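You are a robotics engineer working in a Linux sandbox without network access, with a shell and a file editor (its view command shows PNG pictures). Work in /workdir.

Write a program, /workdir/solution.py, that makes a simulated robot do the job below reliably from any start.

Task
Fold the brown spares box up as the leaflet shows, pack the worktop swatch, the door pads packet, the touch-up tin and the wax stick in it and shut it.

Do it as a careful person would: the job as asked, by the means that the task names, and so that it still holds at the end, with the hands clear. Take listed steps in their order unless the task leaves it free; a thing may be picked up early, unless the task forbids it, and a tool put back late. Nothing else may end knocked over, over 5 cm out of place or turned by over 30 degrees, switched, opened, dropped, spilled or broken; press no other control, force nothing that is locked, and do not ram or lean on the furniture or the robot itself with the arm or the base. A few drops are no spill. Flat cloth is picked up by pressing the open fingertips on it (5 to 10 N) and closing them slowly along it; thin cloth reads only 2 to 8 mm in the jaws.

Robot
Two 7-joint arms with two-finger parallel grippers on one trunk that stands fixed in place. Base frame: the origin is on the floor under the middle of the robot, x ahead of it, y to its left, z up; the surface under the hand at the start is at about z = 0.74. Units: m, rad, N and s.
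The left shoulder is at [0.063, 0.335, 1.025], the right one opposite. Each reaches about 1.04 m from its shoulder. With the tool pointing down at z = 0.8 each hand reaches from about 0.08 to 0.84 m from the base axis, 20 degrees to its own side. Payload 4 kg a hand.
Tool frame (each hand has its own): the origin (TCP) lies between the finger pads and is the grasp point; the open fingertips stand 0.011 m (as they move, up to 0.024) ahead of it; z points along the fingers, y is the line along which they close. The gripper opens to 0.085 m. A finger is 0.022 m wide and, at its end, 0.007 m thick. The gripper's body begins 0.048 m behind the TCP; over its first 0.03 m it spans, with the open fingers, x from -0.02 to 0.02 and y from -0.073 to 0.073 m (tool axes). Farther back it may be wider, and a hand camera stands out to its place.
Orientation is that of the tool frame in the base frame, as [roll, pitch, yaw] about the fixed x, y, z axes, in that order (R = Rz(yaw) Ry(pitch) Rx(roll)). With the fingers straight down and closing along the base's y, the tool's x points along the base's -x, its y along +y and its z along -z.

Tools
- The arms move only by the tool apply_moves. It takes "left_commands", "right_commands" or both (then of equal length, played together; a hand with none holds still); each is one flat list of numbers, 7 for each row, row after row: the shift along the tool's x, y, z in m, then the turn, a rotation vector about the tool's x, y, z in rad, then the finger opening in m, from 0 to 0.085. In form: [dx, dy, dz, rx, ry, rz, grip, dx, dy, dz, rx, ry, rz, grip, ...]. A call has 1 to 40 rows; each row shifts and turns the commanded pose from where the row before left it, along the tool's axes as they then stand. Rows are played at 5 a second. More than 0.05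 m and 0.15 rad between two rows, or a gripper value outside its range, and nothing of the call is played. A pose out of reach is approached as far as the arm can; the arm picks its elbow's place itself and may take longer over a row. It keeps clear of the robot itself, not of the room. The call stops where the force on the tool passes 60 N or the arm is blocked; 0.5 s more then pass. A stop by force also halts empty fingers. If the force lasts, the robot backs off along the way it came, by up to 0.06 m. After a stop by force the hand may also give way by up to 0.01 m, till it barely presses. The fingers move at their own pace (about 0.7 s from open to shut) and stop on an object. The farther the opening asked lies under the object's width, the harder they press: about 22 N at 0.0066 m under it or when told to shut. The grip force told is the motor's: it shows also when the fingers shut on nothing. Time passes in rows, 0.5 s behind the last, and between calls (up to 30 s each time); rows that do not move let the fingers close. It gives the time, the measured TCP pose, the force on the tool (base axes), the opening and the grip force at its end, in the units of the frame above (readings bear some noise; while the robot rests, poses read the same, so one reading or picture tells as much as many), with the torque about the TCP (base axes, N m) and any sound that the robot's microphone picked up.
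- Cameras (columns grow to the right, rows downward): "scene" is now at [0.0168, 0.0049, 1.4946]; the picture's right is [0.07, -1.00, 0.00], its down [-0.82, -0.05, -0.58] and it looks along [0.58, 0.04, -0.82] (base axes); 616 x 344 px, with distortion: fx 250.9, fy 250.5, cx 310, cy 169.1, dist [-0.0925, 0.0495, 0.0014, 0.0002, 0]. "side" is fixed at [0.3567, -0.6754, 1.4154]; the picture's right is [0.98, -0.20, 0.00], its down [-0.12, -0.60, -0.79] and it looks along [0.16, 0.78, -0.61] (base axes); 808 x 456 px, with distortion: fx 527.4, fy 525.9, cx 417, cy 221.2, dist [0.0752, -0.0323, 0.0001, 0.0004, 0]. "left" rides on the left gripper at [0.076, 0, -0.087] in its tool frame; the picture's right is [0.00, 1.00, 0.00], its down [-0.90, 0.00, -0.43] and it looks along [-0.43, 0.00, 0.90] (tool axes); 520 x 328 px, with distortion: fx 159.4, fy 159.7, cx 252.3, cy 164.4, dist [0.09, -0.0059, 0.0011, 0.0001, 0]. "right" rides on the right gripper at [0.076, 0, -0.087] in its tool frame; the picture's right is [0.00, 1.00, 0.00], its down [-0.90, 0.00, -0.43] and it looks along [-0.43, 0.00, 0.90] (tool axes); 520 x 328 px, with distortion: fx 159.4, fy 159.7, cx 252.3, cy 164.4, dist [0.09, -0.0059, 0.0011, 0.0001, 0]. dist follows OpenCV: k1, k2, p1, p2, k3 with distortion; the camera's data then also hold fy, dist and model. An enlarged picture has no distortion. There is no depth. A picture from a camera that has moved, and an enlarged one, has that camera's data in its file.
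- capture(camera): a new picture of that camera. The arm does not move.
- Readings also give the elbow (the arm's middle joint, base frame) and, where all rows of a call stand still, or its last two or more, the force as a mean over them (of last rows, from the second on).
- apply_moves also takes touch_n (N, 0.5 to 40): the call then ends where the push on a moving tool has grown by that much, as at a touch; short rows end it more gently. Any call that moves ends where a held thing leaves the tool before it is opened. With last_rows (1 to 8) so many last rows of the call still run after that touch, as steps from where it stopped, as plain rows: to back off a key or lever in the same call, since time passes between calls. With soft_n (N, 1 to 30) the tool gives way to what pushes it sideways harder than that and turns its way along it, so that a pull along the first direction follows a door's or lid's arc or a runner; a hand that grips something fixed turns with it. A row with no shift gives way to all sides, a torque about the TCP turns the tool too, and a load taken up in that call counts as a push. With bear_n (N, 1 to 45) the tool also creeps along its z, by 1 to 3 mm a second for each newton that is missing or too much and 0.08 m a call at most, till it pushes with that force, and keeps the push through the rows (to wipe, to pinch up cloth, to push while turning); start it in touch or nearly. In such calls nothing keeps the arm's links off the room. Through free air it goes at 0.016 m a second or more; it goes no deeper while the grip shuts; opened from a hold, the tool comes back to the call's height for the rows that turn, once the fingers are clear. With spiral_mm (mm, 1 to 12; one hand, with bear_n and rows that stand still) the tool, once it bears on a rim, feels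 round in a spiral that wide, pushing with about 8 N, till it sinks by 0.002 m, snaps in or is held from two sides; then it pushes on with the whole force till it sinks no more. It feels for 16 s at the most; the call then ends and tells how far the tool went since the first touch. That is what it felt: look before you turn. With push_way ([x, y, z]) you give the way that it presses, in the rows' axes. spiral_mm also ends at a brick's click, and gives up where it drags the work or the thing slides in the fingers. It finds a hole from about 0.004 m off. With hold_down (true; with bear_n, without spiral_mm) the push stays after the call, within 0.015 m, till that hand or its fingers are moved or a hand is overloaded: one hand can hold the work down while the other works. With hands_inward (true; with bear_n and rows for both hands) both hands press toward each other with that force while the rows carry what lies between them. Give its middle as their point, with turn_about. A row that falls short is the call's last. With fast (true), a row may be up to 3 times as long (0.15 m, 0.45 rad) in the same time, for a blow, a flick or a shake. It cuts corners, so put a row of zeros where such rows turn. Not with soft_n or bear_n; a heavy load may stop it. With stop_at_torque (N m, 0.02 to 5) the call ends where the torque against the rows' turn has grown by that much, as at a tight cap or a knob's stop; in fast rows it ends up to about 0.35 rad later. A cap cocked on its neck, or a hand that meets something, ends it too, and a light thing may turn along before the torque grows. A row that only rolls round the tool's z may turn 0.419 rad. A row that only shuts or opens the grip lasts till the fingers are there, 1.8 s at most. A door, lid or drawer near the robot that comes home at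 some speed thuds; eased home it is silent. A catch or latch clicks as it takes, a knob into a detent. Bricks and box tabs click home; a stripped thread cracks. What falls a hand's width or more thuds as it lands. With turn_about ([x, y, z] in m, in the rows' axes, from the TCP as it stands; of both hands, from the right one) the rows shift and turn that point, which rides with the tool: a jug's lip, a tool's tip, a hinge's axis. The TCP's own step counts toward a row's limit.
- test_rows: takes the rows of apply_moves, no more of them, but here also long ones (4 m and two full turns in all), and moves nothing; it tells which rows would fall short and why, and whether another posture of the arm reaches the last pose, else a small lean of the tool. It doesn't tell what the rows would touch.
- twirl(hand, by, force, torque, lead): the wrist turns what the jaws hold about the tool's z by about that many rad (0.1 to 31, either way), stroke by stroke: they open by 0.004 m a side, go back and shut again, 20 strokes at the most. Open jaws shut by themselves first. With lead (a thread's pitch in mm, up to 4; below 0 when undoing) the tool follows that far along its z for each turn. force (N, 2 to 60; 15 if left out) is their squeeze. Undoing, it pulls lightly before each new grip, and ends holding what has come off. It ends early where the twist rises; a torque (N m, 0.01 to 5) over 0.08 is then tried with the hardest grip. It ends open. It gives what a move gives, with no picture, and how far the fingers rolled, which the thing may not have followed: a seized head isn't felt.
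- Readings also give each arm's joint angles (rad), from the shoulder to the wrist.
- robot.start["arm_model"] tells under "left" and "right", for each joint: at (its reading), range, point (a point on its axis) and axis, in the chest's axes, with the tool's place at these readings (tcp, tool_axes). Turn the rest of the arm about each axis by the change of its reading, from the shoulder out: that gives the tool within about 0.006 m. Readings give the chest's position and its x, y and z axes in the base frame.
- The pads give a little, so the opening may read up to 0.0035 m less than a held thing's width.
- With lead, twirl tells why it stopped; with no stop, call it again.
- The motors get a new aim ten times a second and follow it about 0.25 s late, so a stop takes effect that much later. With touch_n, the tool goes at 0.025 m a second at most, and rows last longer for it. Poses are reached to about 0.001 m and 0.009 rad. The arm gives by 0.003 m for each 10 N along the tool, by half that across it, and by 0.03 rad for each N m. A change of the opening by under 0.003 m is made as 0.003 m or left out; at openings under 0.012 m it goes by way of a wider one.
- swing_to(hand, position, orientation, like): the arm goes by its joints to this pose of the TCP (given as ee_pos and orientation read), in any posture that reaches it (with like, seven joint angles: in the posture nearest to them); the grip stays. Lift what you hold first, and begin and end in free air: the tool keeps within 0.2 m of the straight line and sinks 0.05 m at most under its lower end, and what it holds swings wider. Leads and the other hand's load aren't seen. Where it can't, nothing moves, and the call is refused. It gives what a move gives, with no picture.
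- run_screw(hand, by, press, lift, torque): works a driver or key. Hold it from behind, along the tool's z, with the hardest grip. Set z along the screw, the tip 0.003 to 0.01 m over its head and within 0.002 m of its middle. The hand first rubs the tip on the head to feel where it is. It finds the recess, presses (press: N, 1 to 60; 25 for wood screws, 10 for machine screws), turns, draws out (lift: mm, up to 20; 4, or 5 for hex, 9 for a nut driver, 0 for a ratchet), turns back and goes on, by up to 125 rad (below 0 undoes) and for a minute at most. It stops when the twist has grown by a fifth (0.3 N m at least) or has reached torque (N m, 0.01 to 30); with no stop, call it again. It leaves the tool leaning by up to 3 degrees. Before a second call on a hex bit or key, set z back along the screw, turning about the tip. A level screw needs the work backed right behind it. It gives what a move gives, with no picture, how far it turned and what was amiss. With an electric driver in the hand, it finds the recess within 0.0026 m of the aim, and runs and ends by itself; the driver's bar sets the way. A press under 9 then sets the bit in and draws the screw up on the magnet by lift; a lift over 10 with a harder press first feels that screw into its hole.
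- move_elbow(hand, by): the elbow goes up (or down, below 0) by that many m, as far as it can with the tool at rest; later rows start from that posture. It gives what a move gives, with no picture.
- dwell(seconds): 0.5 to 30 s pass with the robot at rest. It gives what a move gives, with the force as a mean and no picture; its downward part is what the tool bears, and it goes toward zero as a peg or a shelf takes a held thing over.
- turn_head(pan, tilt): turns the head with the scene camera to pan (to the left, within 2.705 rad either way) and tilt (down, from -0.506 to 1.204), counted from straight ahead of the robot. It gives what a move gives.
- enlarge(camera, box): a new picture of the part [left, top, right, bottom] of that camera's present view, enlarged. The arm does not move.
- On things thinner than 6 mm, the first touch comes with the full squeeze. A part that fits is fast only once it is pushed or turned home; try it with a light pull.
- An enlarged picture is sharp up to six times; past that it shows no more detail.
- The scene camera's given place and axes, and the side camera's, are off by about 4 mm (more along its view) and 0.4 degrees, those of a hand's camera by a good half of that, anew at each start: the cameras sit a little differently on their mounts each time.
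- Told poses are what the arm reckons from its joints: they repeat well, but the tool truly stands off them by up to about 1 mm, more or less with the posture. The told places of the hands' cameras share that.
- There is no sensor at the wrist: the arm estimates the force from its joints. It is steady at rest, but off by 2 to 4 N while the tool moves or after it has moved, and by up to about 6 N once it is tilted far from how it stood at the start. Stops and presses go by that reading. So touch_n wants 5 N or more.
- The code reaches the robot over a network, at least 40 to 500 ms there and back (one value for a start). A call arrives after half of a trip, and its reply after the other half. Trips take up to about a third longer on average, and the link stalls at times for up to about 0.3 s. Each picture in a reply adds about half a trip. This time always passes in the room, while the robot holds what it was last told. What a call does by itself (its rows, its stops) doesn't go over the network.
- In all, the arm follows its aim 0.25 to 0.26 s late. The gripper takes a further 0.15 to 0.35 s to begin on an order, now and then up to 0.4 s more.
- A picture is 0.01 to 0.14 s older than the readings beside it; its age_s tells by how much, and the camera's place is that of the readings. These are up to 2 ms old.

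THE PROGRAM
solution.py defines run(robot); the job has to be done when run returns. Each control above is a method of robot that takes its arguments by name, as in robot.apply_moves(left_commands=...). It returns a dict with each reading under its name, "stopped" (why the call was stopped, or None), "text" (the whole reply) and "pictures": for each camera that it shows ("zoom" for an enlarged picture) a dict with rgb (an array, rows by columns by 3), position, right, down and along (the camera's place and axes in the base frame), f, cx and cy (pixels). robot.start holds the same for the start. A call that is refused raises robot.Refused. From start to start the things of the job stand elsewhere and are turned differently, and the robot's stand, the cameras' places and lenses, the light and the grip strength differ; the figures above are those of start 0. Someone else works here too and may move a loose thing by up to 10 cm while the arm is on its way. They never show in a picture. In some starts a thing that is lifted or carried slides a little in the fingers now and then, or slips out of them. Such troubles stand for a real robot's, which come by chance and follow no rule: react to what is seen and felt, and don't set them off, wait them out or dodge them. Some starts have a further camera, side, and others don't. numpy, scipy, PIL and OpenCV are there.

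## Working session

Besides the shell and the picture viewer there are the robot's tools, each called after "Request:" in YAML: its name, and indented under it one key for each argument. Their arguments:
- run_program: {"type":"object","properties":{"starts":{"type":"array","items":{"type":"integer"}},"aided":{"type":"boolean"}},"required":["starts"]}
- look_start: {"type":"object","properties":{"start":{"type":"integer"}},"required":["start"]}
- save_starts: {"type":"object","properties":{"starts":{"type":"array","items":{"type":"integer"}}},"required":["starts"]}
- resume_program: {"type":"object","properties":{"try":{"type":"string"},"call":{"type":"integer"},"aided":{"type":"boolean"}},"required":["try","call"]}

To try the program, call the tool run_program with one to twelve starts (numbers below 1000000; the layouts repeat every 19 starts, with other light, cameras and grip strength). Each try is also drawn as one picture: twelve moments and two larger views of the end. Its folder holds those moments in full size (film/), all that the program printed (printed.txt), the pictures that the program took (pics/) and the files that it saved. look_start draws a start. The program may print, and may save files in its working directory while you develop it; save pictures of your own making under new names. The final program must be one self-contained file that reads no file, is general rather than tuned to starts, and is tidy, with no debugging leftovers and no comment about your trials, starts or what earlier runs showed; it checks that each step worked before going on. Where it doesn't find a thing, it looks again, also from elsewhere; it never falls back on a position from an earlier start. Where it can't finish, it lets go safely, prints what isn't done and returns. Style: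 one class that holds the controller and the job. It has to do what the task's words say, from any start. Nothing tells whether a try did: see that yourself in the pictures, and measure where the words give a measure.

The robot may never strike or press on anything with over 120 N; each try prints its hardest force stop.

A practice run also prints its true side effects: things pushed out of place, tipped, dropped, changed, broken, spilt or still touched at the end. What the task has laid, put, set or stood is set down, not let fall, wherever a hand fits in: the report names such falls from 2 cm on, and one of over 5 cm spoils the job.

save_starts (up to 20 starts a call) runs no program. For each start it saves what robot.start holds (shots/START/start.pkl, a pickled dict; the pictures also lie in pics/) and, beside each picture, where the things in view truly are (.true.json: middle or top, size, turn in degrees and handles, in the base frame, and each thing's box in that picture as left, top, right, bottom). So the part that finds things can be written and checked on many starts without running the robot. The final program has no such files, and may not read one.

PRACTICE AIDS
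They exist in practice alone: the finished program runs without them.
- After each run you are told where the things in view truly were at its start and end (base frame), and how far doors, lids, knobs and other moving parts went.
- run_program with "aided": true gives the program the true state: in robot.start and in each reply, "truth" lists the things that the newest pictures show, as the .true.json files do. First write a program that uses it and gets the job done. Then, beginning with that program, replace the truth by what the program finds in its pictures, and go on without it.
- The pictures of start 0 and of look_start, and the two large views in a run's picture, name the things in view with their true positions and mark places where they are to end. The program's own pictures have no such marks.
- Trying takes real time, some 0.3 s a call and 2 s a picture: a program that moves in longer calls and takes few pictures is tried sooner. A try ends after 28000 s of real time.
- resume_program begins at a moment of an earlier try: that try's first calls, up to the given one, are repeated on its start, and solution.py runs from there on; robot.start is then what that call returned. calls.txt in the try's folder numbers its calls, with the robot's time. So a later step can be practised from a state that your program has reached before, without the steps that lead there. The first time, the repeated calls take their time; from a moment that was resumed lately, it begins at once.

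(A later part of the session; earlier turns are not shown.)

```bash
cd /workdir; cat src/a_head*
```

```text
"""Folds the spares box, packs the four spares in it and shuts it.

Lengths are in mm, angles in degrees and forces in N. Heights count from the table top.
The world is mirrored where need be, so that the blank's lid always lies toward +y: the
hand on that side is LID, the other is FRONT. The box frame has its origin under the
middle of the box's floor and its y toward the lid.
"""
import re
from collections import namedtuple
from contextlib import suppress
from functools import partial
from itertools import product

import cv2
import numpy as np
from scipy.ndimage import distance_transform_edt
from scipy.optimize import least_squares
from scipy.spatial.transform import Rotation

LID, FRONT, HEAD = 1, -1, 0
HANDS = (LID, FRONT)
TABLE_HEIGHT = 740.0
SHOULDER = np.array([63.0, 335.0, 285.0])
WRIST_REACH, WRIST_TO_TCP = 705, 310
WORLD = (0.0, 0.0, 0.0)
OVER_EDGE = 110  # from the table's edge to the box's middle: the near side and wing stand over the edge
WORK_ROOM = [(-200, -255, 0), (200, -255, 0), (200, 395, 0), (-200, 395, 0)]
CARRY, OVER_WALL = 32, 66
TIPPED = 30  # an item that stands higher than this does not lie flat
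TRIES = 5
MOST_GIVE = 32
CARD = 3.0
FINGER_HALF = 11
PAD_GIVE = 1.5
SQUEEZE = 3  # how far under an item's width the jaws are sent; more dents the packet
BITE, HOLD = 24, 40
SIDES = {1: "far", -1: "near"}
ENDS = {LID: "back", FRONT: "front"}
CARD_WARMTH, TABLE_WARMTH = 0.55, 0.25
BLUR = 1.5  # hides the print on the labels

# A waypoint of one hand; what is None stays as it is. turn is (azimuth of the hand's
# camera, lean toward +x, lean toward +y); force is what the tool is to push with there.
Pose = namedtuple("Pose", "tcp turn grip force", defaults=(None, None, None, None))

# A picture without distortion, with its camera's name, place, axes and lens.
View = namedtuple("View", "camera rgb origin axes focus centre")

# A step of the job: meant holds the angles at which it is to leave its creases.
Step = namedtuple("Step", "what act done meant at_station", defaults=((), False))

# What a hand carries: its width in the jaws, and the hand's poses from the grasp on.
Load = namedtuple("Load", "name hand width trail")

# How to take an item: the hand's turn, the width taken, the opening before, and the room lacking.
Grasp = namedtuple("Grasp", "turn width opening crowding")

# Colours are multiples of the table's. A label is (length, width, shift across). A berth is
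# the item's frame in the box; packed in this order, each leaves room for the next one's fingers.
Item = namedtuple("Item", "name length width height colour label berth round frame", defaults=(False, None))
TABLE, BROWN, PRINT, METAL = (1.0, 1.0, 1.0), (1.2, 0.85, 0.58), (1.85, 1.55, 1.3), (1.8, 1.55, 1.35)
NO_LABEL = (0, 0, 0)
ITEMS = {item.name: item for item in (
    Item("worktop swatch", 70, 45, 20, (2.1, 1.75, 1.45), NO_LABEL, (-28, -29, 90)),
    Item("door pads packet", 65, 45, 20, (0.8, 1.1, 0.65), (58, 28, 4.5), (28, 35, 90)),
    Item("touch-up tin", 50, 50, 26, (0.66, 0.7, 0.8), (35, 17, 0), (-34, 43, -44), round=True),
    Item("wax stick", 75, 20, 18, (1.75, 1.05, 0.65), (44, 20, 0), (38, -29, 0)))}


class Setback(Exception):
    """A step did not work as meant."""


def cos(angle):
    return np.cos(np.radians(angle))


def sin(angle):
    return np.sin(np.radians(angle))


def heading(angle):
    return np.array([cos(angle), sin(angle)])


def bearing(vector):
    return np.degrees(np.arctan2(vector[1], vector[0]))


def wrap(angle):
    return (angle + 180) % 360 - 180


def rotation(vector):
    return cv2.Rodrigues(np.radians(np.asarray(vector, float)))[0]


def spin(angle):
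    return rotation((0, 0, angle))


def to_world(frame, points):
    return np.asarray(points, float) @ spin(frame[2]).T + (frame[0], frame[1], 0)


def to_frame(frame, points):
    return (np.asarray(points, float) - (frame[0], frame[1], 0)) @ spin(frame[2])


def tool_axes(turn):
    return rotation((-turn[2], turn[1], 0)) @ spin(turn[0]) @ np.diag([1.0, -1.0, -1.0])


def finger_length(grip):
    """How far the fingertips stand ahead of the TCP; the jaws swing on 57 mm links."""
    return 11 + (np.sqrt(57.15 ** 2 - (grip / 2 - 5) ** 2) - 43.1) * 13 / 13.85


def tip(point, turn, grip=0, force=None, across=0):
    """The waypoint that puts the fingertips, or a point across from their middle, here."""
    offset = tool_axes(turn) @ (0, across, finger_length(grip))
    return Pose(np.asarray(point, float) - offset, turn, grip, force)


def within_reach(hand, tcp):
    out = (tcp - SHOULDER * (1, hand, 1)) * (1, 1, 0)
    return tcp - out * max(0, 1 - 600 / np.linalg.norm(out))


def band(*right_half):
    return [*right_half, *((-x, y) for x, y in right_half[::-1])]


def blank_panels():
    """Each panel's parent and its rim on the flat blank; the rim starts and ends on its crease."""
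    panels = {"floor": (None, band((91.6, -86.6), (91.6, 86.6))),
              "front": ("floor", band((91.5, -86.6), (91.5, -141.6))),
              "top": ("front", band((89, -141.6), (89, -148.3))),
              "inner": ("top", band((89, -148.3), (86.1, -201.2), (68, -201.2), (66, -204.2), (34, -204.2),
                                    (32, -201.2))),
              "back": ("floor", band((91.5, 86.6), (91.5, 141.7))),
              "lid": ("back", band((87, 141.7), (87, 304.7))),
              "flap": ("lid", band((82.8, 304.7), (71, 352)))}
    for side, name in SIDES.items():
        panels[f"{name} side"] = ("floor", np.multiply(
            [(91.6, -84.5), (146.7, -84.5), (146.7, 84.5), (91.6, 84.5)], (side, 1)))
        panels[f"{name} wing"] = ("lid", np.multiply(
            [(87, 147), (97, 150.3), (106, 156.6), (117, 169), (127, 184), (134.5, 201), (134.5, 280), (87, 299)],
            (side, 1)))
        for end, end_name in ENDS.items():
            panels[f"{name} {end_name} ear"] = (f"{name} side", np.multiply(
                [(93.5, 83.3), (93.5, 143), (135, 143), (145, 123), (145, 83.3)], (side, end)))
    return {name: (parent, np.insert(np.array(rim, float), 2, CARD / 2, axis=1))
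            for name, (parent, rim) in panels.items()}


PANELS = blank_panels()


def fold_up(folds):
    """Each panel's rim and its normal in the box frame, with the creases at these angles."""
    placed, shape = {None: (np.eye(3), np.zeros(3))}, {}
    for name, (parent, rim) in PANELS.items():
        crease, out = rim[0] - rim[-1], rim[1] - rim[0]
        crease *= np.sign(crease[0] * out[1] - crease[1] * out[0]) / np.linalg.norm(crease)
        bend, (axes, origin) = rotation(crease * folds.get(name, 0)), placed[parent]
        axes, origin = placed[name] = axes @ bend, origin + axes @ (rim[0] - bend @ rim[0])
        shape[name] = (rim @ axes.T + origin, axes[:, 2])
    return shape


def project(view, points):
    rays = (points - view.origin) @ view.axes.T
    return rays[..., :2] / np.maximum(rays[..., 2:], 1) * view.focus + view.centre


def sample(image, pixels):
    return cv2.remap(image, pixels.astype(np.float32), None, cv2.INTER_LINEAR, borderValue=(np.nan,) * 3)


def warmth(rgb):
    return np.log(rgb[..., 0] / rgb[..., 2])


def table_colour(picture):
    """The mean colour of the bluest part of a picture."""
    bright = picture[picture.max(2) > 50] + 10.0
    return bright[np.argsort(warmth(bright))[len(bright) // 50:len(bright) // 7]].mean(0)


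def evidence(rgb):
    """1 on card, -1 on the table and 0 on anything else; colours count from the table's."""
    lit, warm = rgb.mean(-1) > 0.55, warmth(rgb)
    return lit * ((warm > CARD_WARMTH) * 1.0 - (warm < TABLE_WARMTH))


def corrected(view, error):
    """The view with its camera shifted and turned by so much, in the camera's axes."""
    return view._replace(origin=view.origin + error[:3] @ view.axes, axes=rotation(error[3:]) @ view.axes)


def silhouette(polygons, size):
    mask = np.zeros(size[:2], np.uint8)
    for polygon in polygons:
        cv2.fillPoly(mask, [np.round(np.clip(polygon, -9999, 9999) * 16).astype(np.int32)], 1, shift=4)
    return mask


def rim_marks(rim):
    """Weights of a rim's corners that give points along its cut edges, and each edge's way."""
    points, ways, corners = [], [], np.eye(len(rim))
    for index, length in enumerate(np.linalg.norm(np.diff(rim, axis=0), axis=1)):
        way = corners[index + 1] - corners[index]
        for part in np.linspace(0, 1, int(length / 5) + 2)[1:-1]:
            points.append(corners[index] + way * part)
            ways.append(way / length)
    return np.array(points), np.array(ways)


MARKS = {name: rim_marks(rim) for name, (_, rim) in PANELS.items()}


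def rims(frame, folds):
    """For points along all rims: the point, its rim's way, half the card's thickness, the panel's middle."""
    marks = []
    for name, (rim, normal) in fold_up(folds).items():
        points, ways = (weights @ rim for weights in MARKS[name])
        marks.append(np.stack(np.broadcast_arrays(points, ways, normal * CARD / 2, rim.mean(0) - points)))
    marks = np.concatenate(marks, axis=1) @ spin(frame[2]).T
    marks[0] += (frame[0], frame[1], 0)
    return marks


def find_outline(view, frame, folds, reach):
    """Finds the card's outline within reach of the model's. Gives which rim points were
    found, the outward way at each, and how far along that way the outline lies."""
    points, ways, _, inward = rims(frame, folds)
    pixels = project(view, points)
    out = (project(view, points + ways) - pixels)[:, ::-1] * (1, -1)
    out *= -np.sign((out * (project(view, points + inward) - pixels)).sum(1, keepdims=True))
    out /= np.linalg.norm(out, axis=1, keepdims=True) + 1e-9
    mask = silhouette([project(view, to_world(frame, rim)) for rim, _ in fold_up(folds).values()], view.rgb.shape)
    free = sample(mask.astype(np.float32), pixels[:, None] + out[:, None] * [[2.5], [5], [8]]).sum(1) == 0
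    span = int(2 * reach * view.focus / np.linalg.norm(points.mean(0) - view.origin)) + 10
    steps = np.arange(-span, span + 1) / 2
    colours = np.nan_to_num(sample(view.rgb, pixels[:, None] + out[:, None] * steps[:, None]), nan=0.01)
    warm, lit = warmth(colours), colours.mean(2) > 0.5
    drop = (warm[:, 6:-10] - warm[:, 10:-6]) * (1 - 0.5 * (steps[8:-8] / steps[-1]) ** 2)
    drop *= lit[:, :-16] & lit[:, 16:] & (warm[:, :-16] > CARD_WARMTH) & (warm[:, :-16] - warm[:, 16:] > 0.3)
    found = np.flatnonzero(free & (drop.max(1) > 0.06))
    start = drop[found].argmax(1)
    window = np.take_along_axis(warm[found], start[:, None] + np.arange(17), axis=1)
    share = np.clip((window - window[:, -1:]) / (window[:, :1] - window[:, -1:]), 0, 1)
    return found, out[found], (pixels * out).sum(1)[found] + steps[start] + share.sum(1) / 2 - 0.25


def outline_misses(view, marks, outline):
    """By how many pixels the model's rims miss the outline that was found."""
    found, out, target = outline
    points, thickness = marks[0, found], marks[2, found]
    faces = [(project(view, points + sign * thickness) * out).sum(1) for sign in (1, -1)]
    return np.maximum(*faces) - target


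def grid(centre, half_size, step, z):
    """Points of a level plane; rows run along x and columns along y."""
    x, y = (middle + step * np.arange(-(half // step), half // step + 1) for middle, half in zip(centre, half_size))
    return np.stack(np.broadcast_arrays(x[:, None], y[None], z), -1).astype(float)


def plan(views, points):
    """The colours that the views show at these points."""
    colours = np.full(points.shape, np.nan, np.float32)
    for view in views:
        colours = np.where(np.isnan(colours), sample(view.rgb, project(view, points)), colours)
    return np.nan_to_num(colours, nan=0.3)


def best_match(image, template, method, mask=None):
    """The best score of a template in an image, and the pixel under the template's middle."""
    scores = cv2.matchTemplate(image.astype(np.float32), template.astype(np.float32), method, mask=mask)
    scores[~np.isfinite(scores)] = 0
    corner = np.unravel_index(scores.argmax(), scores.shape)
    return scores[corner], tuple(np.add(corner, np.array(template.shape[:2]) // 2))


def search_box(views, folds, guess, half_size, yaws, step=4):
    """The rough frame of the box, from its silhouette as the head sees it on the table."""
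    eye, points = views[0].origin, grid(guess, np.add(half_size, 400), step, 0)
    seen, middle, best = evidence(plan(views, points)), 400 // step, (-np.inf, None)
    for yaw in yaws:
        corners = [to_world((*guess[:2], yaw), rim) for rim, _ in fold_up(folds).values()]
        shadows = [eye + (rim - eye) * eye[2] / (eye[2] - rim[:, 2:]) for rim in corners]
        mask = silhouette([(rim[:, :2] - guess[:2])[:, ::-1] / step + middle for rim in shadows], (2 * middle + 1,) * 2)
        score, pixel = best_match(seen, 2.0 * mask - cv2.dilate(mask, np.ones((9, 9))), cv2.TM_CCORR)
        if score > best[0]:
            best = score, np.array([*points[pixel][:2], yaw])
    return best[1]


def features(rgb):
    red, green, blue = np.moveaxis(np.log(rgb), -1, 0)
    return np.stack([(red + green + blue) / 3, red - blue, 2 * green - red - blue], -1)


def edginess(rgb):
    """From 0 to 1, how sharply brightness or warmth changes at each pixel."""
    tones = features(rgb)[..., :2]
    slope = np.sqrt((cv2.Sobel(tones, -1, 1, 0) ** 2 + cv2.Sobel(tones, -1, 0, 1) ** 2).sum(-1)) / 8
    return cv2.GaussianBlur(np.minimum(slope / 0.06, 1), (0, 0), 1.5)


def search_folds(views, frame, folds, creases):
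    """Turns these creases in turn till the model's rims lie on the views' edges. Gives how well they do."""
    def score(trial):
        points = rims(frame, trial)[0]
        return sum(np.nan_to_num(sample(image, project(view, points)[None]), nan=0.3).mean()
                   for view, image in zip(views, edges))

    edges = [edginess(view.rgb) for view in views]
    for name in [*creases] * min(2, len(creases)):
        angles = [folds.get(name, 0), *range(-30 if "ear" in name else 0, 112, 4)]
        folds = max(({**folds, name: angle} for angle in angles), key=score)
    return score(folds), folds


def postures(item):
    """The ways in which an item may lie after a fall: as before, turned over, on its edge or on
    its end. Below its lid the tin is bare."""
    plain = item._replace(label=NO_LABEL, colour=METAL if item.round else item.colour)
    on_edge = plain._replace(width=item.height, height=item.width, round=False)
    return item, plain, on_edge, on_edge._replace(length=item.width, height=item.length)


def gap_to(item, points):
    """How far these points lie outside the item's outline."""
    x, y, _ = np.moveaxis(to_frame(item.frame, points), -1, 0)
    if item.round:
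        return np.hypot(x, y) - item.width / 2
    return np.maximum(abs(x) - item.length / 2, abs(y) - item.width / 2)


def likeness(item, yaw, slant, step, ground):
    """How an item looks on a plan at its top's height, where its foot is seen shifted by slant,
    and the mask of it with a little ground round it. The tin's side, half labelled, is left out;
    of a tipped item only the top is drawn."""
    points = grid((0, 0), (60, 60), step, 0)
    colours, mask = np.ones(points.shape) * ground, np.zeros(points.shape[:2], np.float32)
    for depth in np.linspace(1, 0, 8) if item.height < TIPPED else [0]:
        layer = item._replace(frame=(*depth * slant, yaw))
        outside, (x, y, _) = gap_to(layer, points), np.moveaxis(to_frame(layer.frame, points), -1, 0)
        off_label = np.maximum(abs(x) - item.label[0] / 2, abs(y - item.label[2]) - item.label[1] / 2)
        for distance, colour in ((outside, item.colour), (off_label, PRINT))[:1 + any(item.label)]:
            share = np.clip(0.5 - distance / step, 0, 1)[..., None]
            colours += share * (np.multiply(colour, 0.6 if depth else 1) - colours)
        mask[outside < 7] = 1
    if item.round:
        mask[(outside > -1) & (points[..., :2] @ slant > 0)] = 0
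    return cv2.GaussianBlur(features(colours), (0, 0), np.hypot(0.7, BLUR / step)), mask


def match_item(item, views, centre, half_size, yaws, step, foot, ground, others):
    """The likeness, from 0 to 1, and the frame of the item's best match round this centre."""
    top, eye = foot + item.height, views[0].origin
    points = grid(centre, np.add(half_size, 60), step, top)
    colours = plan(views, points)
    for other in others:
        at_its_top = eye + (points - eye) * (eye[2] - other.height) / (eye[2] - top)
        colours[gap_to(other, at_its_top) < 3] = ground
    seen = cv2.GaussianBlur(features(colours), (0, 0), BLUR / step)
    slant = (eye[:2] - centre[:2]) * (top - foot) / (eye[2] - foot)
    best = (-np.inf, None)
    for yaw in yaws:
        template, mask = likeness(item, yaw, slant, step, ground)
        score, pixel = best_match(seen, template, cv2.TM_CCOEFF_NORMED, mask)
        if score > best[0]:
            best = score, np.array([*points[pixel][:2], yaw])
    return best


def sighting(item, views, centre, half_size, others, foot=0, ground=TABLE):
    """The likeness of the item's best match round this centre, and the item as it lies there."""
    ends = np.array([[0], [180]] if item.label[2] else [[0]])
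    yaws = (ends + np.arange(0, 180, 15)).ravel()
    _, frame = match_item(item, views, np.asarray(centre), half_size, yaws, 3, foot, ground, others)
    yaws = (ends + frame[2] + np.arange(-10, 11, 2)).ravel()
    score, frame = match_item(item, views, frame, (10, 10), yaws, 0.8, foot, ground, others)
    return score, item._replace(frame=frame)


def likeliest(sightings, least=0.73):
    """The item of the best of these sightings, or None where none is good enough."""
    return max([(least, None), *sightings], key=lambda seen: seen[0])[1]


def stray(item, view, box, packed):
    """The item, however it lies in the box, as the patch that looks like neither the card nor the
    packed items; None where there is no such patch."""
    points = to_world(box, grid((0, 0), (88, 80), 1, 25))
    tones = features(plan([view], points))
    foreign = (tones[..., 1] < CARD_WARMTH) | (tones[..., 2] > 0.35)
    for other in packed:
        gap, own = gap_to(other, points), features(np.array([other.colour, PRINT]))
        unlike = np.linalg.norm(tones[..., None, :] - own, axis=3).min(2) > 0.55
        foreign = np.where(gap < 4, unlike & (gap < -4), foreign)
    patch = cv2.morphologyEx(foreign.astype(np.uint8), cv2.MORPH_OPEN, np.ones((7, 7))) > 0
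    if patch.sum() < 250:
        return None
    centre, (along, across), yaw = cv2.minAreaRect(points[patch][:, :2].astype(np.float32))
    centre = to_world(box, np.clip(to_frame(box, (*centre, 0)), (-74, -62, 0), (74, 66, 0)))
    return item._replace(width=min(along, across), frame=np.array([*centre[:2], yaw + 90 * (across > along)]))


def block(frame, half_size, height=0):
    """The corners of an upright block."""
    return to_world(frame, [(x * half_size[0], y * half_size[1], z)
                            for x in (-1, 1) for y in (-1, 1) for z in (0, height)])


def wall_point(front, inner, out):
    """(y, z) on the inner wall's outer face, this far out from its crease. The front wall is
    raised by front; inner is the bend of the two creases above it together."""
    def along(angle):
        return heading(180 - angle)

    top, wall = front + np.clip(inner - 12, inner / 2, 90), front + inner
    return (-86.6, 1.5) + 55 * along(front) + 6.7 * along(top) + out * along(wall) + 1.5 * along(wall - 90)
```

```bash
cd /workdir; cat src/d_items*
```

```text
    # ---------------------------------------------------------------- items

    def hand_for(self, place):
        return LID if place[1] > self.station[1] + 30 and not self.in_box(place) else FRONT

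    def crowding(self, item, azimuth, opening):
        """By how much other items lack room for the fingers, and the box's walls for the knuckles."""
        fingers, knuckles = (block((*item.frame[:2], azimuth), (FINGER_HALF, opening / 2 + out)) for out in (12, 31))
        gaps = [gap_to(other, fingers).min() for other in self.others(item.name)]
        x, y, _ = to_frame(self.box, knuckles).T
        if self.in_box(item.frame):
            gaps.append(np.minimum(90 - abs(x), 78 - abs(y)).min())
        elif self.latched:
            gaps.append(np.maximum(abs(x) - 93, abs(y - 110) - 198).min())
        return sum(max(0, 3 - gap) for gap in gaps)

    def choose_grasp(self, item):
        """Upright and across the item's width if it can be; a tipped item is taken by its ends."""
        place, grasps = item.frame[:2], []
        shoulder = SHOULDER * (1, self.hand_for(place), 1)
        outward = bearing(place - shoulder[:2])
        ways = (90, 270) if item.height > TIPPED else range(0, 360, 30 if item.round else 90)
        for across, spare, lean in product(ways, (26, 10), (0, 10, 20, 30, 38)):
            swivel, width = wrap(item.frame[2] + across - outward), item.length if across % 180 else item.width
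            turn, opening = (outward + swivel, *-lean * heading(outward + swivel)), min(85, width + spare)
            wrist = (*place, 90) - WRIST_TO_TCP * tool_axes(turn)[:, 2]
            if abs(swivel) <= 95 and np.linalg.norm(wrist - shoulder) < WRIST_REACH:
                crowding = self.crowding(item, turn[0], opening)
                cost = lean + 25 * (width > item.width) + 4 * crowding + abs(swivel) / 20 - spare / 4
                grasps.append((cost, Grasp(turn, width, opening, crowding)))
        if not grasps:
            raise Setback(f"the {item.name} is out of reach")
        return min(grasps)[1]

    def pick(self, name):
        """Takes the item, after a look from just above it, and lifts it clear of the others."""
        hand, inside = self.hand_for(self.items[name].frame), self.in_box(self.items[name].frame)
        foot = CARD if inside else 0
        for attempt in range(TRIES):
            item = self.items[name]
            place, (turn, width, opening, _) = item.frame[:2], self.choose_grasp(item)
            z = foot + max(4, item.height - 32) + FINGER_HALF * sin(np.hypot(*turn[1:]))
            grasp = tip((*place, z), turn, width)._replace(grip=opening)
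            hover = grasp._replace(tcp=grasp.tcp + (0, 0, 65))
            if attempt and np.linalg.norm(hover.tcp - self.aim[hand].tcp) < 12:
                break
            if not attempt:
                self.go({hand: [hover._replace(tcp=within_reach(hand, hover.tcp + (0, 0, 130)))]}, frame=WORLD)
            self.go({hand: [hover]}, frame=WORLD)
            self.settle(hand)
            if item.height < TIPPED:
                self.look_closely(name, hand)
        self.go({hand: [hover, grasp._replace(tcp=grasp.tcp + (0, 0, 55 if inside else 35))]}, 20, WORLD)
        if self.go({hand: [grasp]}, 10, WORLD, touch_n=10):
            raise Setback(f"the fingers met something beside the {name}")
        self.go({hand: [Pose(grip=width + 4), Pose(grip=width - SQUEEZE)]})
        self.load = Load(name, hand, width, [self.aim[hand]])
        if not self.holding() or self.opening(hand) > width + 3:
            self.load = None
            raise Setback(f"the grasp missed the {name}")
        self.carry([Pose(grasp.tcp + (0, 0, OVER_WALL if inside else CARRY))], WORLD)
        return hand, grasp.tcp[2] - foot

    def holding(self):
        return self.load and self.reading(self.load.hand, "grip_force") > 2

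    def carry(self, poses, frame=None):
        self.go({self.load.hand: poses}, 30, frame)
        if not self.holding():
            raise Setback(f"the {self.load.name} slipped out")
        self.load.trail.append(self.aim[self.load.hand])

    def set_down(self, z, slack):
        """Lowers the load till it bears, at about this height of the TCP, lets go of it and rises."""
        name, hand, width, _ = self.load
        self.go({hand: [Pose((*self.aim[hand].tcp[:2], z - 1))]}, 10, WORLD, touch_n=8)
        if self.tcp(hand)[2] > z + slack:
            raise Setback(f"the {name} met something on its way down")
        self.load = None
        self.go({hand: [Pose(grip=min(85, width + 6))] * 2})
        self.rise([hand], 110)

    def room(self, points):
        """How far each point of a grid lies from the blank, its way to the station and the hands' room there."""
        step, outlines = points[1, 0, 0] - points[0, 0, 0], [to_world(self.station, WORK_ROOM)]
        for frame in np.linspace(self.box, self.station, 9):
            outlines += [to_world(frame, rim) for rim, _ in fold_up(self.folds).values()]
        mask = silhouette([(outline - points[0, 0])[:, 1::-1] / step for outline in outlines], points.shape)
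        return distance_transform_edt(1 - mask) * step

    def park(self, name, views):
        """Moves the item to the nearest free place on the table that is in easy reach.
        A tipped one is set down aslant, so that it lies flat again."""
        hand, points = self.hand_for(self.items[name].frame), grid((620, 0), (320, 660), 5, 0)
        colours = plan(views, points)
        table = (abs(warmth(colours)) < 0.2) & (abs(np.log(colours.mean(2))) < 0.5)
        table |= gap_to(self.items[name], points) < 25
        free = distance_transform_edt(np.pad(table, 1))[1:-1, 1:-1] * 5 > 45
        free &= self.room(points) > 60
        free &= (points[..., 0] > self.station[0] - OVER_EDGE + 55) & (abs(points[..., 1]) < 540)
        free &= np.linalg.norm(points - SHOULDER * (1, hand, 0), axis=2) < 650
        free &= hand * (points[..., 1] - self.station[1]) > 100
        for other in self.others(name):
            free &= gap_to(other, points) > 70
        if not free.any():
            raise Setback(f"there is no free place for the {name}")
        hand, z = self.pick(name)
        item, azimuth = self.items[name], self.aim[hand].turn[0]
        shift = min(points[free] - (*item.frame[:2], 0), key=np.linalg.norm)
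        self.carry([Pose(self.aim[hand].tcp + shift)], WORLD)
        if item.height > TIPPED:
            self.carry([Pose(turn=(azimuth, *-45 * heading(azimuth)))], WORLD)
            item, z = ITEMS[name]._replace(frame=item.frame), 0.75 * z
        self.set_down(z, 14)
        self.items[name] = item._replace(frame=item.frame + shift)

    def clear_the_way(self):
        """Parks the items that lie where the blank will slide or the hands will work."""
        points = grid((620, 0), (320, 660), 5, 0)
        room = self.room(points)
        for _ in range(2 * len(ITEMS)):
            views = self.survey()
            self.find_items(views)
            in_the_way = [name for name, item in self.items.items()
                          if room[gap_to(item, points) < 3].min(initial=np.inf) < 8 and not self.in_box(item.frame)]
            if not in_the_way:
                return
            self.park(in_the_way[0], views)
        raise Setback("the table could not be cleared")

    def draw_box(self, shift):
        """Takes the open box by its near side and slides it over the table."""
        def on_side(z, grip):
            return tip((-91.6, 10, z), (-90, 0, 0), grip)

        self.locate_box()
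        self.go({FRONT: [on_side(110, 30), on_side(70, 30)]})
        self.settle(FRONT)
        if self.go({FRONT: [on_side(40, 30)]}, 10, touch_n=10):
            raise Setback("the fingers met something beside the near side")
        self.go({FRONT: [on_side(40, 0)] * 4})
        self.box = self.box + shift
        self.packed = {name: item._replace(frame=item.frame + shift) for name, item in self.packed.items()}
        self.go({FRONT: [on_side(40, 0)]}, 8)
        self.go({FRONT: [on_side(40, 30)] * 4 + [on_side(110, 30)]}, 20)
        self.locate_box()

    def make_room(self):
        """Draws the box back from an item that has come down by its far or front wall, so that the
        item stands free. With none there, the box goes back to its station."""
        goal = self.station
        for item in self.items.values():
            x, y, _ = to_frame(self.station, (*item.frame[:2], 0))
            if 55 < max(x, -y) < 155 and y < 150:
                goal = self.station + ((-60, 0, 0) if x > -y else (0, 70, 0))
        shift = (goal - self.box) * (1, 1, 0)
        if np.linalg.norm(shift) > 35:
            self.draw_box(shift)

    def pack(self, name):
        """Gets the item to lie flat where an upright hand can take it by its width, then stows it.
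        One that has slipped into the box and cannot be taken so is left where it lies."""
        for _ in range(TRIES):
            self.make_room()
            if name in self.packed:
                return
            views = self.survey()
            self.find_items(views)
            item = self.items[name]
            grasp = self.choose_grasp(item)
            handy = not any(grasp.turn[1:]) and grasp.width == item.width
            if item.height < TIPPED and self.in_box(item.frame) and (grasp.crowding or not handy):
                self.packed[name] = self.items.pop(name)
            elif handy:
                self.stow(name)
            else:
                self.park(name, views)

    def stow(self, name):
        """Carries the item low round the raised lid, lifts it over the wall and sets it in its berth."""
        hand, z = self.pick(name)
        item, (x, y, _) = self.items[name], self.tcp(hand)
        *berth, azimuth = item.berth
        turn = (hand * azimuth if azimuth == 90 else azimuth, 0, 0)
        lane = [(max(x, 165), y), (165, 170), (150, 50)] if y > 130 else [(x * 0.3, -150)] if y < -150 else []
        for point in lane:
            self.carry([Pose((*point, z + CARRY), turn if point is lane[-1] else (0, 0, 0))])
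        self.carry([Pose((*self.tcp(hand)[:2], z + OVER_WALL)), Pose((*berth, z + OVER_WALL), turn),
                    Pose((*berth, z + 42))])
        self.settle(hand)
        goal = to_world(self.box, (*berth, 0))
        view = self.shoot(hand, block(goal, (60, 60), 70))
        held = likeliest([sighting(item, [view], goal[:2], (20, 20), [], 42, BROWN)], 0.5)
        along = np.array([*heading(self.aim[hand].turn[0]), 0])
        slid = (held.frame - goal) @ along if held else 0
        if abs(slid) > 3:
            self.carry([Pose(self.aim[hand].tcp - along * (slid - np.copysign(2.5, slid)))], WORLD)
        self.set_down(z + CARD, 28)
        self.items[name] = item._replace(frame=goal)
        seen = likeliest(self.sightings_in_box(item, self.shoot(hand, block(self.box, (120, 120)))), 0.6)
        if not seen:
            raise Setback(f"the {name} was not seen in the box")
        self.packed[name] = seen
        del self.items[name]
```

```bash
cd /workdir; cat src/b_motion* src/c_cam*
```

```text
class BoxPacker:
    def __init__(self, robot):
        self.robot = robot
        self.reply = robot.start
        self.flip = 1
        self.box = WORLD
        self.clicks = 0
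        self.aim = {}
        self.lenses = {}
        self.errors = {}
        self.station = WORLD
        self.folds = {}
        self.items = dict(ITEMS)
        self.packed = {}
        self.load = None
        self.latched = False
        self.seated = False
        self.read_aims()

    # ---------------------------------------------------------------- arms

    def arm(self, hand):
        return "left" if hand * self.flip > 0 else "right"

    def mirror(self):
        return np.diag([1.0, self.flip, 1.0])

    def from_base(self, position):
        return self.mirror() @ position * 1000 - (0, 0, TABLE_HEIGHT)

    def reading(self, hand, name):
        return np.array(self.reply[f"{self.arm(hand)}_{name}"])

    def tcp(self, hand, frame=None):
        return to_frame(frame or self.box, self.from_base(self.reading(hand, "ee_pos")))

    def axes(self, hand):
        told = Rotation.from_euler("xyz", self.reading(hand, "orientation")).as_matrix()
        return self.mirror() @ told @ self.mirror()

    def push(self, hand):
        """The force with which the tool pushes, in the box's axes."""
        return -self.mirror() @ self.reading(hand, "ft_force") @ spin(self.box[2])

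    def opening(self, hand):
        return 1000 * float(self.reading(hand, "width"))

    def joints(self, hand):
        return np.degrees(self.reading(hand, "joint angles"))

    def measured(self, hand):
        """The hand's pose as read; the wrist's joints tell how far round it has turned."""
        axes, tcp = self.axes(hand), self.tcp(hand, WORLD)
        lean = np.degrees(np.arccos(np.clip(-axes[2, 2], -1, 1))) * heading(bearing(-axes[:, 2]))
        azimuth = bearing(rotation((lean[1], -lean[0], 0)) @ axes[:, 0])
        forearm = bearing(tcp - self.from_base(self.reading(hand, "elbow")))
        wound = forearm - hand * (self.joints(hand)[4] + self.joints(hand)[6])
        grip = self.aim[hand].grip if hand in self.aim else min(85, self.opening(hand))
        return Pose(tcp, np.array([wound + wrap(azimuth - wound), *lean]), grip)

    def read_aims(self, hands=HANDS):
        for hand in hands:
            self.aim[hand] = self.measured(hand)

    def sag(self, hand, tcp):
        """The arm's compliance at this place, in mm for each N."""
        out, up = (tcp - SHOULDER * (1, hand, 1)) * (0.001, 0.001, 0), np.array([0, 0, 1.0])
        return np.diag([0.72, 0.72, 1.2 * np.linalg.norm(out)]) + 0.45 * (np.outer(out, up) + np.outer(up, out))

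    def resolve(self, hand, pose, before, frame):
        """A waypoint as a full pose in the world, aimed past its place by what the arm gives."""
        tcp = before.tcp if pose.tcp is None else to_world(frame, pose.tcp)
        if pose.force is not None:
            give = self.sag(hand, tcp) @ spin(frame[2]) @ pose.force
            tcp = tcp + give * MOST_GIVE / max(MOST_GIVE, np.linalg.norm(give))
        turn = before.turn
        if pose.turn is not None:
            turn = np.array([pose.turn[0] + frame[2], *spin(frame[2])[:2, :2] @ pose.turn[1:]])
        return Pose(tcp, turn, before.grip if pose.grip is None else pose.grip)

    def rows(self, start, poses):
        """The robot's rows that lead from start through these poses."""
        rows, tcp, axes = [], start.tcp, tool_axes(start.turn)
        for pose in poses:
            target = tool_axes(pose.turn)
            turn = Rotation.from_matrix(self.mirror() @ axes.T @ target @ self.mirror()).as_rotvec()
            rows += [*self.mirror() @ axes.T @ (pose.tcp - tcp) / 1000, *turn, pose.grip / 1000]
            tcp, axes = pose.tcp, target
        return [float(number) for number in rows]

    def go(self, ways, step=40, frame=None, **options):
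        """Moves the hands together, each through its list of waypoints in the box frame."""
        last = {hand: self.aim[hand] for hand in ways}
        paths = {hand: [] for hand in ways}
        for index in range(max(map(len, ways.values()))):
            goals = {hand: self.resolve(hand, way[index], last[hand], frame or self.box)
                     if index < len(way) else last[hand] for hand, way in ways.items()}
            count = 1
            for hand, goal in goals.items():
                turn = goal.turn - last[hand].turn
                count = max(count, np.linalg.norm(goal.tcp - last[hand].tcp) / step,
                            (abs(turn[0]) + np.linalg.norm(turn[1:])) / 7.5)
            for hand, goal in goals.items():
                tcp, turn = last[hand][:2]
                paths[hand] += [Pose(tcp + (goal.tcp - tcp) * part, turn + (goal.turn - turn) * part, goal.grip)
                                for part in np.linspace(0, 1, int(np.ceil(count)) + 1)[1:]]
            last = goals
        return self.play(paths, step, **options)

    def play(self, paths, step, lenient=False, **options):
        """Plays close-set poses. Tells whether a touch ended them; other stops are setbacks."""
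        while next(iter(paths.values())):
            commands = {f"{self.arm(hand)}_commands": self.rows(self.aim[hand], path[:40])
                        for hand, path in paths.items()}
            stop = self.hear(self.robot.apply_moves(**commands, **options))
            if stop:
                idle = {hand: [self.aim[hand]] for hand in HANDS if hand not in paths}
                self.read_aims()
                if "held thing left" in stop and not self.load:
                    row = int(re.search(r"row (\d+)", self.reply["text"]).group(1))
                    rest = {hand: path[min(max(1, row - 1), len(path) - 1):] for hand, path in paths.items()}
                    return self.go({**rest, **idle}, step, WORLD, lenient=lenient, **options)
                if "touch_n" not in options or "held thing left" in stop:
                    raise Setback(f"the move was stopped: {stop}")
                if idle:
                    self.go(idle, 5, WORLD)
                return True
            if "out of reach" in self.reply["text"]:
                self.read_aims(paths)
                if lenient:
                    return False
                raise Setback("a pose was out of reach")
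            for hand, path in paths.items():
                self.aim[hand] = path[:40][-1]
            paths = {hand: path[40:] for hand, path in paths.items()}
        return False

    def hear(self, reply):
        self.reply = reply
        self.clicks += sum(line.count("click") for line in reply["text"].splitlines() if "heard" in line)
        return reply["stopped"]

    def settle(self, *hands):
        """Takes out what the sum of the rows has drifted; for hands in free air."""
        goals = {hand: [self.aim[hand]] for hand in hands}
        self.read_aims(hands)
        self.go(goals, frame=WORLD)

    def bear_down(self, hand, force, grip, rows=8):
        """Presses straight down with this force while the jaws go to this opening, and stays pressing."""
        down = self.mirror() @ self.axes(hand).T @ (0, 0, -1)
        commands = {f"{self.arm(hand)}_commands": [0, 0, 0, 0, 0, 0, grip / 1000] * rows}
        if self.hear(self.robot.apply_moves(**commands, bear_n=force, push_way=down.tolist())):
            self.read_aims()
        pressing = self.measured(hand)._replace(grip=grip, force=(0, 0, min(0, self.push(hand)[2])))
        self.aim[hand] = self.resolve(hand, pressing, pressing, WORLD)

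    def swing(self, hand, tcp, azimuth=0):
        """Brings the raised hand to this place with the elbow up and the wrist unwound."""
        inward = -hand * bearing(tcp - SHOULDER * (1, hand, 1))
        axes = self.mirror() @ tool_axes((azimuth, 0, 0)) @ self.mirror()
        posture = np.radians([inward, 25, 0, 90, 0, 65, -hand * azimuth - inward])
        try:
            self.hear(self.robot.swing_to(
                hand=self.arm(hand), position=(self.mirror() @ (tcp + (0, 0, TABLE_HEIGHT)) / 1000).tolist(),
                orientation=Rotation.from_matrix(axes).as_euler("xyz").tolist(), like=posture.tolist()))
            self.read_aims([hand])
        except self.robot.Refused:
            self.go({hand: [Pose(tcp, (azimuth, 0, 0))]}, frame=WORLD)

    def rise(self, hands, z):
        """Takes the push off these hands and lifts them straight up, as far as they reach."""
        self.go({hand: [self.measured(hand)] for hand in hands}, 8, WORLD, lenient=True)
        self.go({hand: [Pose(np.maximum(self.aim[hand].tcp, (-np.inf, -np.inf, z)))] for hand in hands}, 25, WORLD,
                lenient=True)

    def stand_back(self, x, y, azimuth=0):
        """Takes each hand up and out to its own side, open."""
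        self.rise(HANDS, 150)
        places = {hand: np.array([x, y[0] + hand * y[1], 235.0]) for hand in HANDS}
        self.go({hand: [Pose(place, (hand * azimuth, 0, 0), 85)] for hand, place in places.items()}, 40, WORLD,
                lenient=True)
        self.read_aims()
        for hand, place in places.items():
            if self.joints(hand)[5] < 0 or abs(self.aim[hand].turn[0] - hand * azimuth) > 20:
                self.swing(hand, place, hand * azimuth)

    # ---------------------------------------------------------------- cameras

    def camera_pose(self, picture):
        axes = np.array([picture["right"], picture["down"], picture["along"]]) @ self.mirror()
        return self.from_base(picture["position"]), axes

    def set_up_cameras(self):
        """Turns the head to the table; notes each camera's lens, its tint and where it rides."""
        self.hear(self.robot.turn_head(pan=0.0, tilt=0.94))
        for name in ("scene", "left", "right"):
            picture = self.robot.capture(camera=name)["pictures"][name]
            self.lenses[name] = {**picture, "table": table_colour(picture["rgb"])}
            self.errors[name] = np.zeros(6)
        for hand in HANDS:
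            origin, axes = self.camera_pose(self.lenses[self.arm(hand)])
            tool = self.axes(hand) @ self.mirror()
            self.lenses[self.arm(hand)]["ride"] = ((origin - self.tcp(hand, WORLD)) @ tool, axes @ tool)

    def shoot(self, hand, points):
        """An enlarged view of these points from a hand's camera, or from the head's."""
        name = "scene" if hand == HEAD else self.arm(hand)
        lens = self.lenses[name]
        origin, axes = self.camera_pose(lens)
        if hand != HEAD:
            tool = self.axes(hand) @ self.mirror()
            origin, axes = self.tcp(hand, WORLD) + tool @ lens["ride"][0], lens["ride"][1] @ tool.T
        pixels = project(View(name, None, origin, axes, lens["f"], (lens["cx"], lens["cy"])), points)
        size = np.array(lens["rgb"].shape[1::-1])
        low, high = np.clip(pixels.min(0), 0, size - 40), np.clip(pixels.max(0), 40, size)
        picture = self.robot.enlarge(camera=name, box=[int(edge) for edge in (*low, *high)])["pictures"]["zoom"]
        rgb = (cv2.GaussianBlur(picture["rgb"].astype(np.float32), (0, 0), 0.7) + 10) / lens["table"]
        centre = picture["cx"], picture["cy"]
        view = View(name, rgb.astype(np.float32), *self.camera_pose(picture), picture["f"], centre)
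        return corrected(view, self.errors[name])

    def survey(self):
        """The head's views of the whole table, with the hands out of the way."""
        self.stand_back(400, (0, 500))
        return [self.shoot(HEAD, block((620, y, 0), (320, 350))) for y in (350, -350)]

    def table_edge(self):
        """Where the table begins, as the hands see it from their places for the survey."""
        edges = []
        for hand in HANDS:
            points = grid((420, hand * 400), (160, 80), 2, 0)
            colours = plan([self.shoot(hand, points[::20, ::20].reshape(-1, 3))], points)
            table = (warmth(colours) < 0.15) & (colours.mean(2) > 0.55)
            runs = cv2.erode(table.astype(np.uint8), np.ones((15, 1)), anchor=(0, 0), borderValue=0)
            edges += list(points[runs.argmax(0), 0, 0][runs.any(0)])
        if not edges:
            raise Setback("the table's edge was not found")
        return np.median(edges)

    def box_views(self, azimuth=0):
        """Views of the box from the head and from both hands, which wait over its ends."""
        middle = to_world(self.box, (0, 60, 0))
        self.stand_back(min(middle[0], 560) - 30 * cos(azimuth), (middle[1], 250 - 50 * sin(azimuth)), azimuth)
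        points = block((*middle[:2], self.box[2]), (200, 330), 70)
        return [self.shoot(camera, points) for camera in (HEAD, *HANDS)]

    def fit_box(self, views, frame, folds, creases=(), cameras=()):
        """Fits the box's frame, the angles of these creases and the errors of these cameras to
        the outline in the views. Gives them and the length of outline that agrees, in points."""
        def unpack(values):
            errors = dict(zip(cameras, values[3 + len(creases):].reshape(-1, 6)))
            seen = [corrected(view, errors[view.camera]) if view.camera in errors else view for view in views]
            return values[:3], {**folds, **dict(zip(creases, values[3:]))}, errors, seen

        def misses(values):
            frame, angles, _, seen = unpack(values)
            marks = rims(frame, angles)
            pixels = [outline_misses(view, marks, outline) for view, outline in zip(seen, outlines)]
            return np.concatenate([*pixels, (values - guess) / spread])

        guess = values = np.array([*frame, *(folds.get(name, 0) for name in creases), *[0] * 6 * len(cameras)], float)
        spread = np.array([30, 30, 10, *[2] * len(creases), *[2, 2, 3, 0.2, 0.2, 0.2] * len(cameras)])
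        for reach in (5, 2.5) if creases else (12, 5, 2.5):
            frame, angles, _, seen = unpack(values)
            outlines = [find_outline(view, frame, angles, reach) for view in seen]
            fit = least_squares(misses, values, loss="soft_l1", f_scale=reach / 5, x_scale="jac", max_nfev=15)
            values = fit.x
        return *unpack(values)[:3], np.sum(abs(fit.fun[:-len(values)]) < 1.2)

    def explain(self, views, meant):
        """The frame and folds that best explain the views: the box may have moved, and the creases
        may or may not have gone to the angles that they were meant to."""
        guesses = []
        for folds in [{**self.folds, **meant}, self.folds][:1 + bool(meant)]:
            frames = [self.fit_box(views, self.box, folds)[0]]
            rough = search_box(views[:1], folds, self.box, (160, 220), self.box[2] + np.arange(-32, 33, 4))
            if np.linalg.norm(rough - frames[0]) > 8:
                frames.append(self.fit_box(views, rough, folds)[0])
            guesses += [(*search_folds(views, frame, folds, meant), frame) for frame in frames]
        _, folds, frame = max(guesses, key=lambda guess: guess[0])
        frame, folds, _, agreeing = self.fit_box(views, frame, folds, list(meant))
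        return frame, folds, agreeing

    def locate_box(self, meant=()):
        """Finds the box anew, and the angles of the creases that were meant to be bent."""
        for azimuth in (0, 90):
            frame, folds, agreeing = self.explain(self.box_views(azimuth), dict(meant))
            if agreeing > 80:
                self.box, self.folds = frame, folds
                return
        raise Setback("the box was not found")

    def calibrate(self):
        """Learns how the cameras truly sit from views of the flat blank with the hands turned two ways."""
        self.errors = {name: np.zeros(6) for name in self.errors}
        views = self.box_views(90)[1:] + self.box_views(0)
        self.box, _, self.errors, _ = self.fit_box(views, self.box, {}, cameras=list(self.errors))

    def find_items(self, views):
        """Finds the items that are not packed yet; the hands search for those that the head misses."""
        for name, item in self.items.items():
            seen = item.height < TIPPED and likeliest([sighting(item, views, (640, 0), (300, 660), self.others(name))])
            self.items[name] = seen or self.search_by_hand(name)

    def others(self, name):
        return [item for item in {**self.packed, **self.items}.values() if item.name != name and item.frame is not None]

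    def in_box(self, frame):
        return self.latched and (abs(to_frame(self.box, (*frame[:2], 0))) < 80).all()

    def sightings_in_box(self, item, view):
        """Where the item may lie in the box, on the floor or on another item."""
        sightings = (sighting(item, [view], self.box[:2], (75, 75), self.others(item.name), foot, BROWN)
                     for foot in (CARD, CARD + 20))
        return [(score, seen) for score, seen in sightings if self.in_box(seen.frame)]

    def look_closely(self, name, hand):
        """Finds a flat item anew from just above it, since it may have been moved."""
        item = self.items[name]
        foot, ground = (CARD, BROWN) if self.in_box(item.frame) else (0, TABLE)
        view = self.shoot(hand, block(item.frame, (140, 140)))
        seen = likeliest([sighting(item, [view], item.frame[:2], (110, 110), self.others(name), foot, ground)], 0.68)
        if not seen:
            raise Setback(f"the {name} is not where it was")
        if item.round:
            seen.frame[2] = item.frame[2]
        self.items[name] = seen

    def search_by_hand(self, name):
        """Looks for the item, lying any way up: where it was last, at the box, then all over the table."""
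        spots = [frame[:2] for frame in (self.items[name].frame, self.box) if frame is not None]
        for x, y in (*spots, *product((500, 720), (420, 150, -150, -420))):
            hand = self.hand_for((x, y))
            aside = self.aim[hand]
            self.go({hand: [Pose(within_reach(hand, np.array([x - 40, y, 220])))]}, frame=WORLD)
            view, sightings = self.shoot(hand, block((x, y, 0), (190, 190))), []
            self.go({hand: [aside]}, frame=WORLD)
            for item in postures(ITEMS[name]):
                sightings.append(sighting(item, [view], (x, y), (140, 140), self.others(name)))
                if self.latched and np.hypot(x - self.box[0], y - self.box[1]) < 150:
                    sightings += self.sightings_in_box(item, view)
            if seen := likeliest(sightings, 0.68):
                return seen
        raise Setback(f"the {name} was not found")
```

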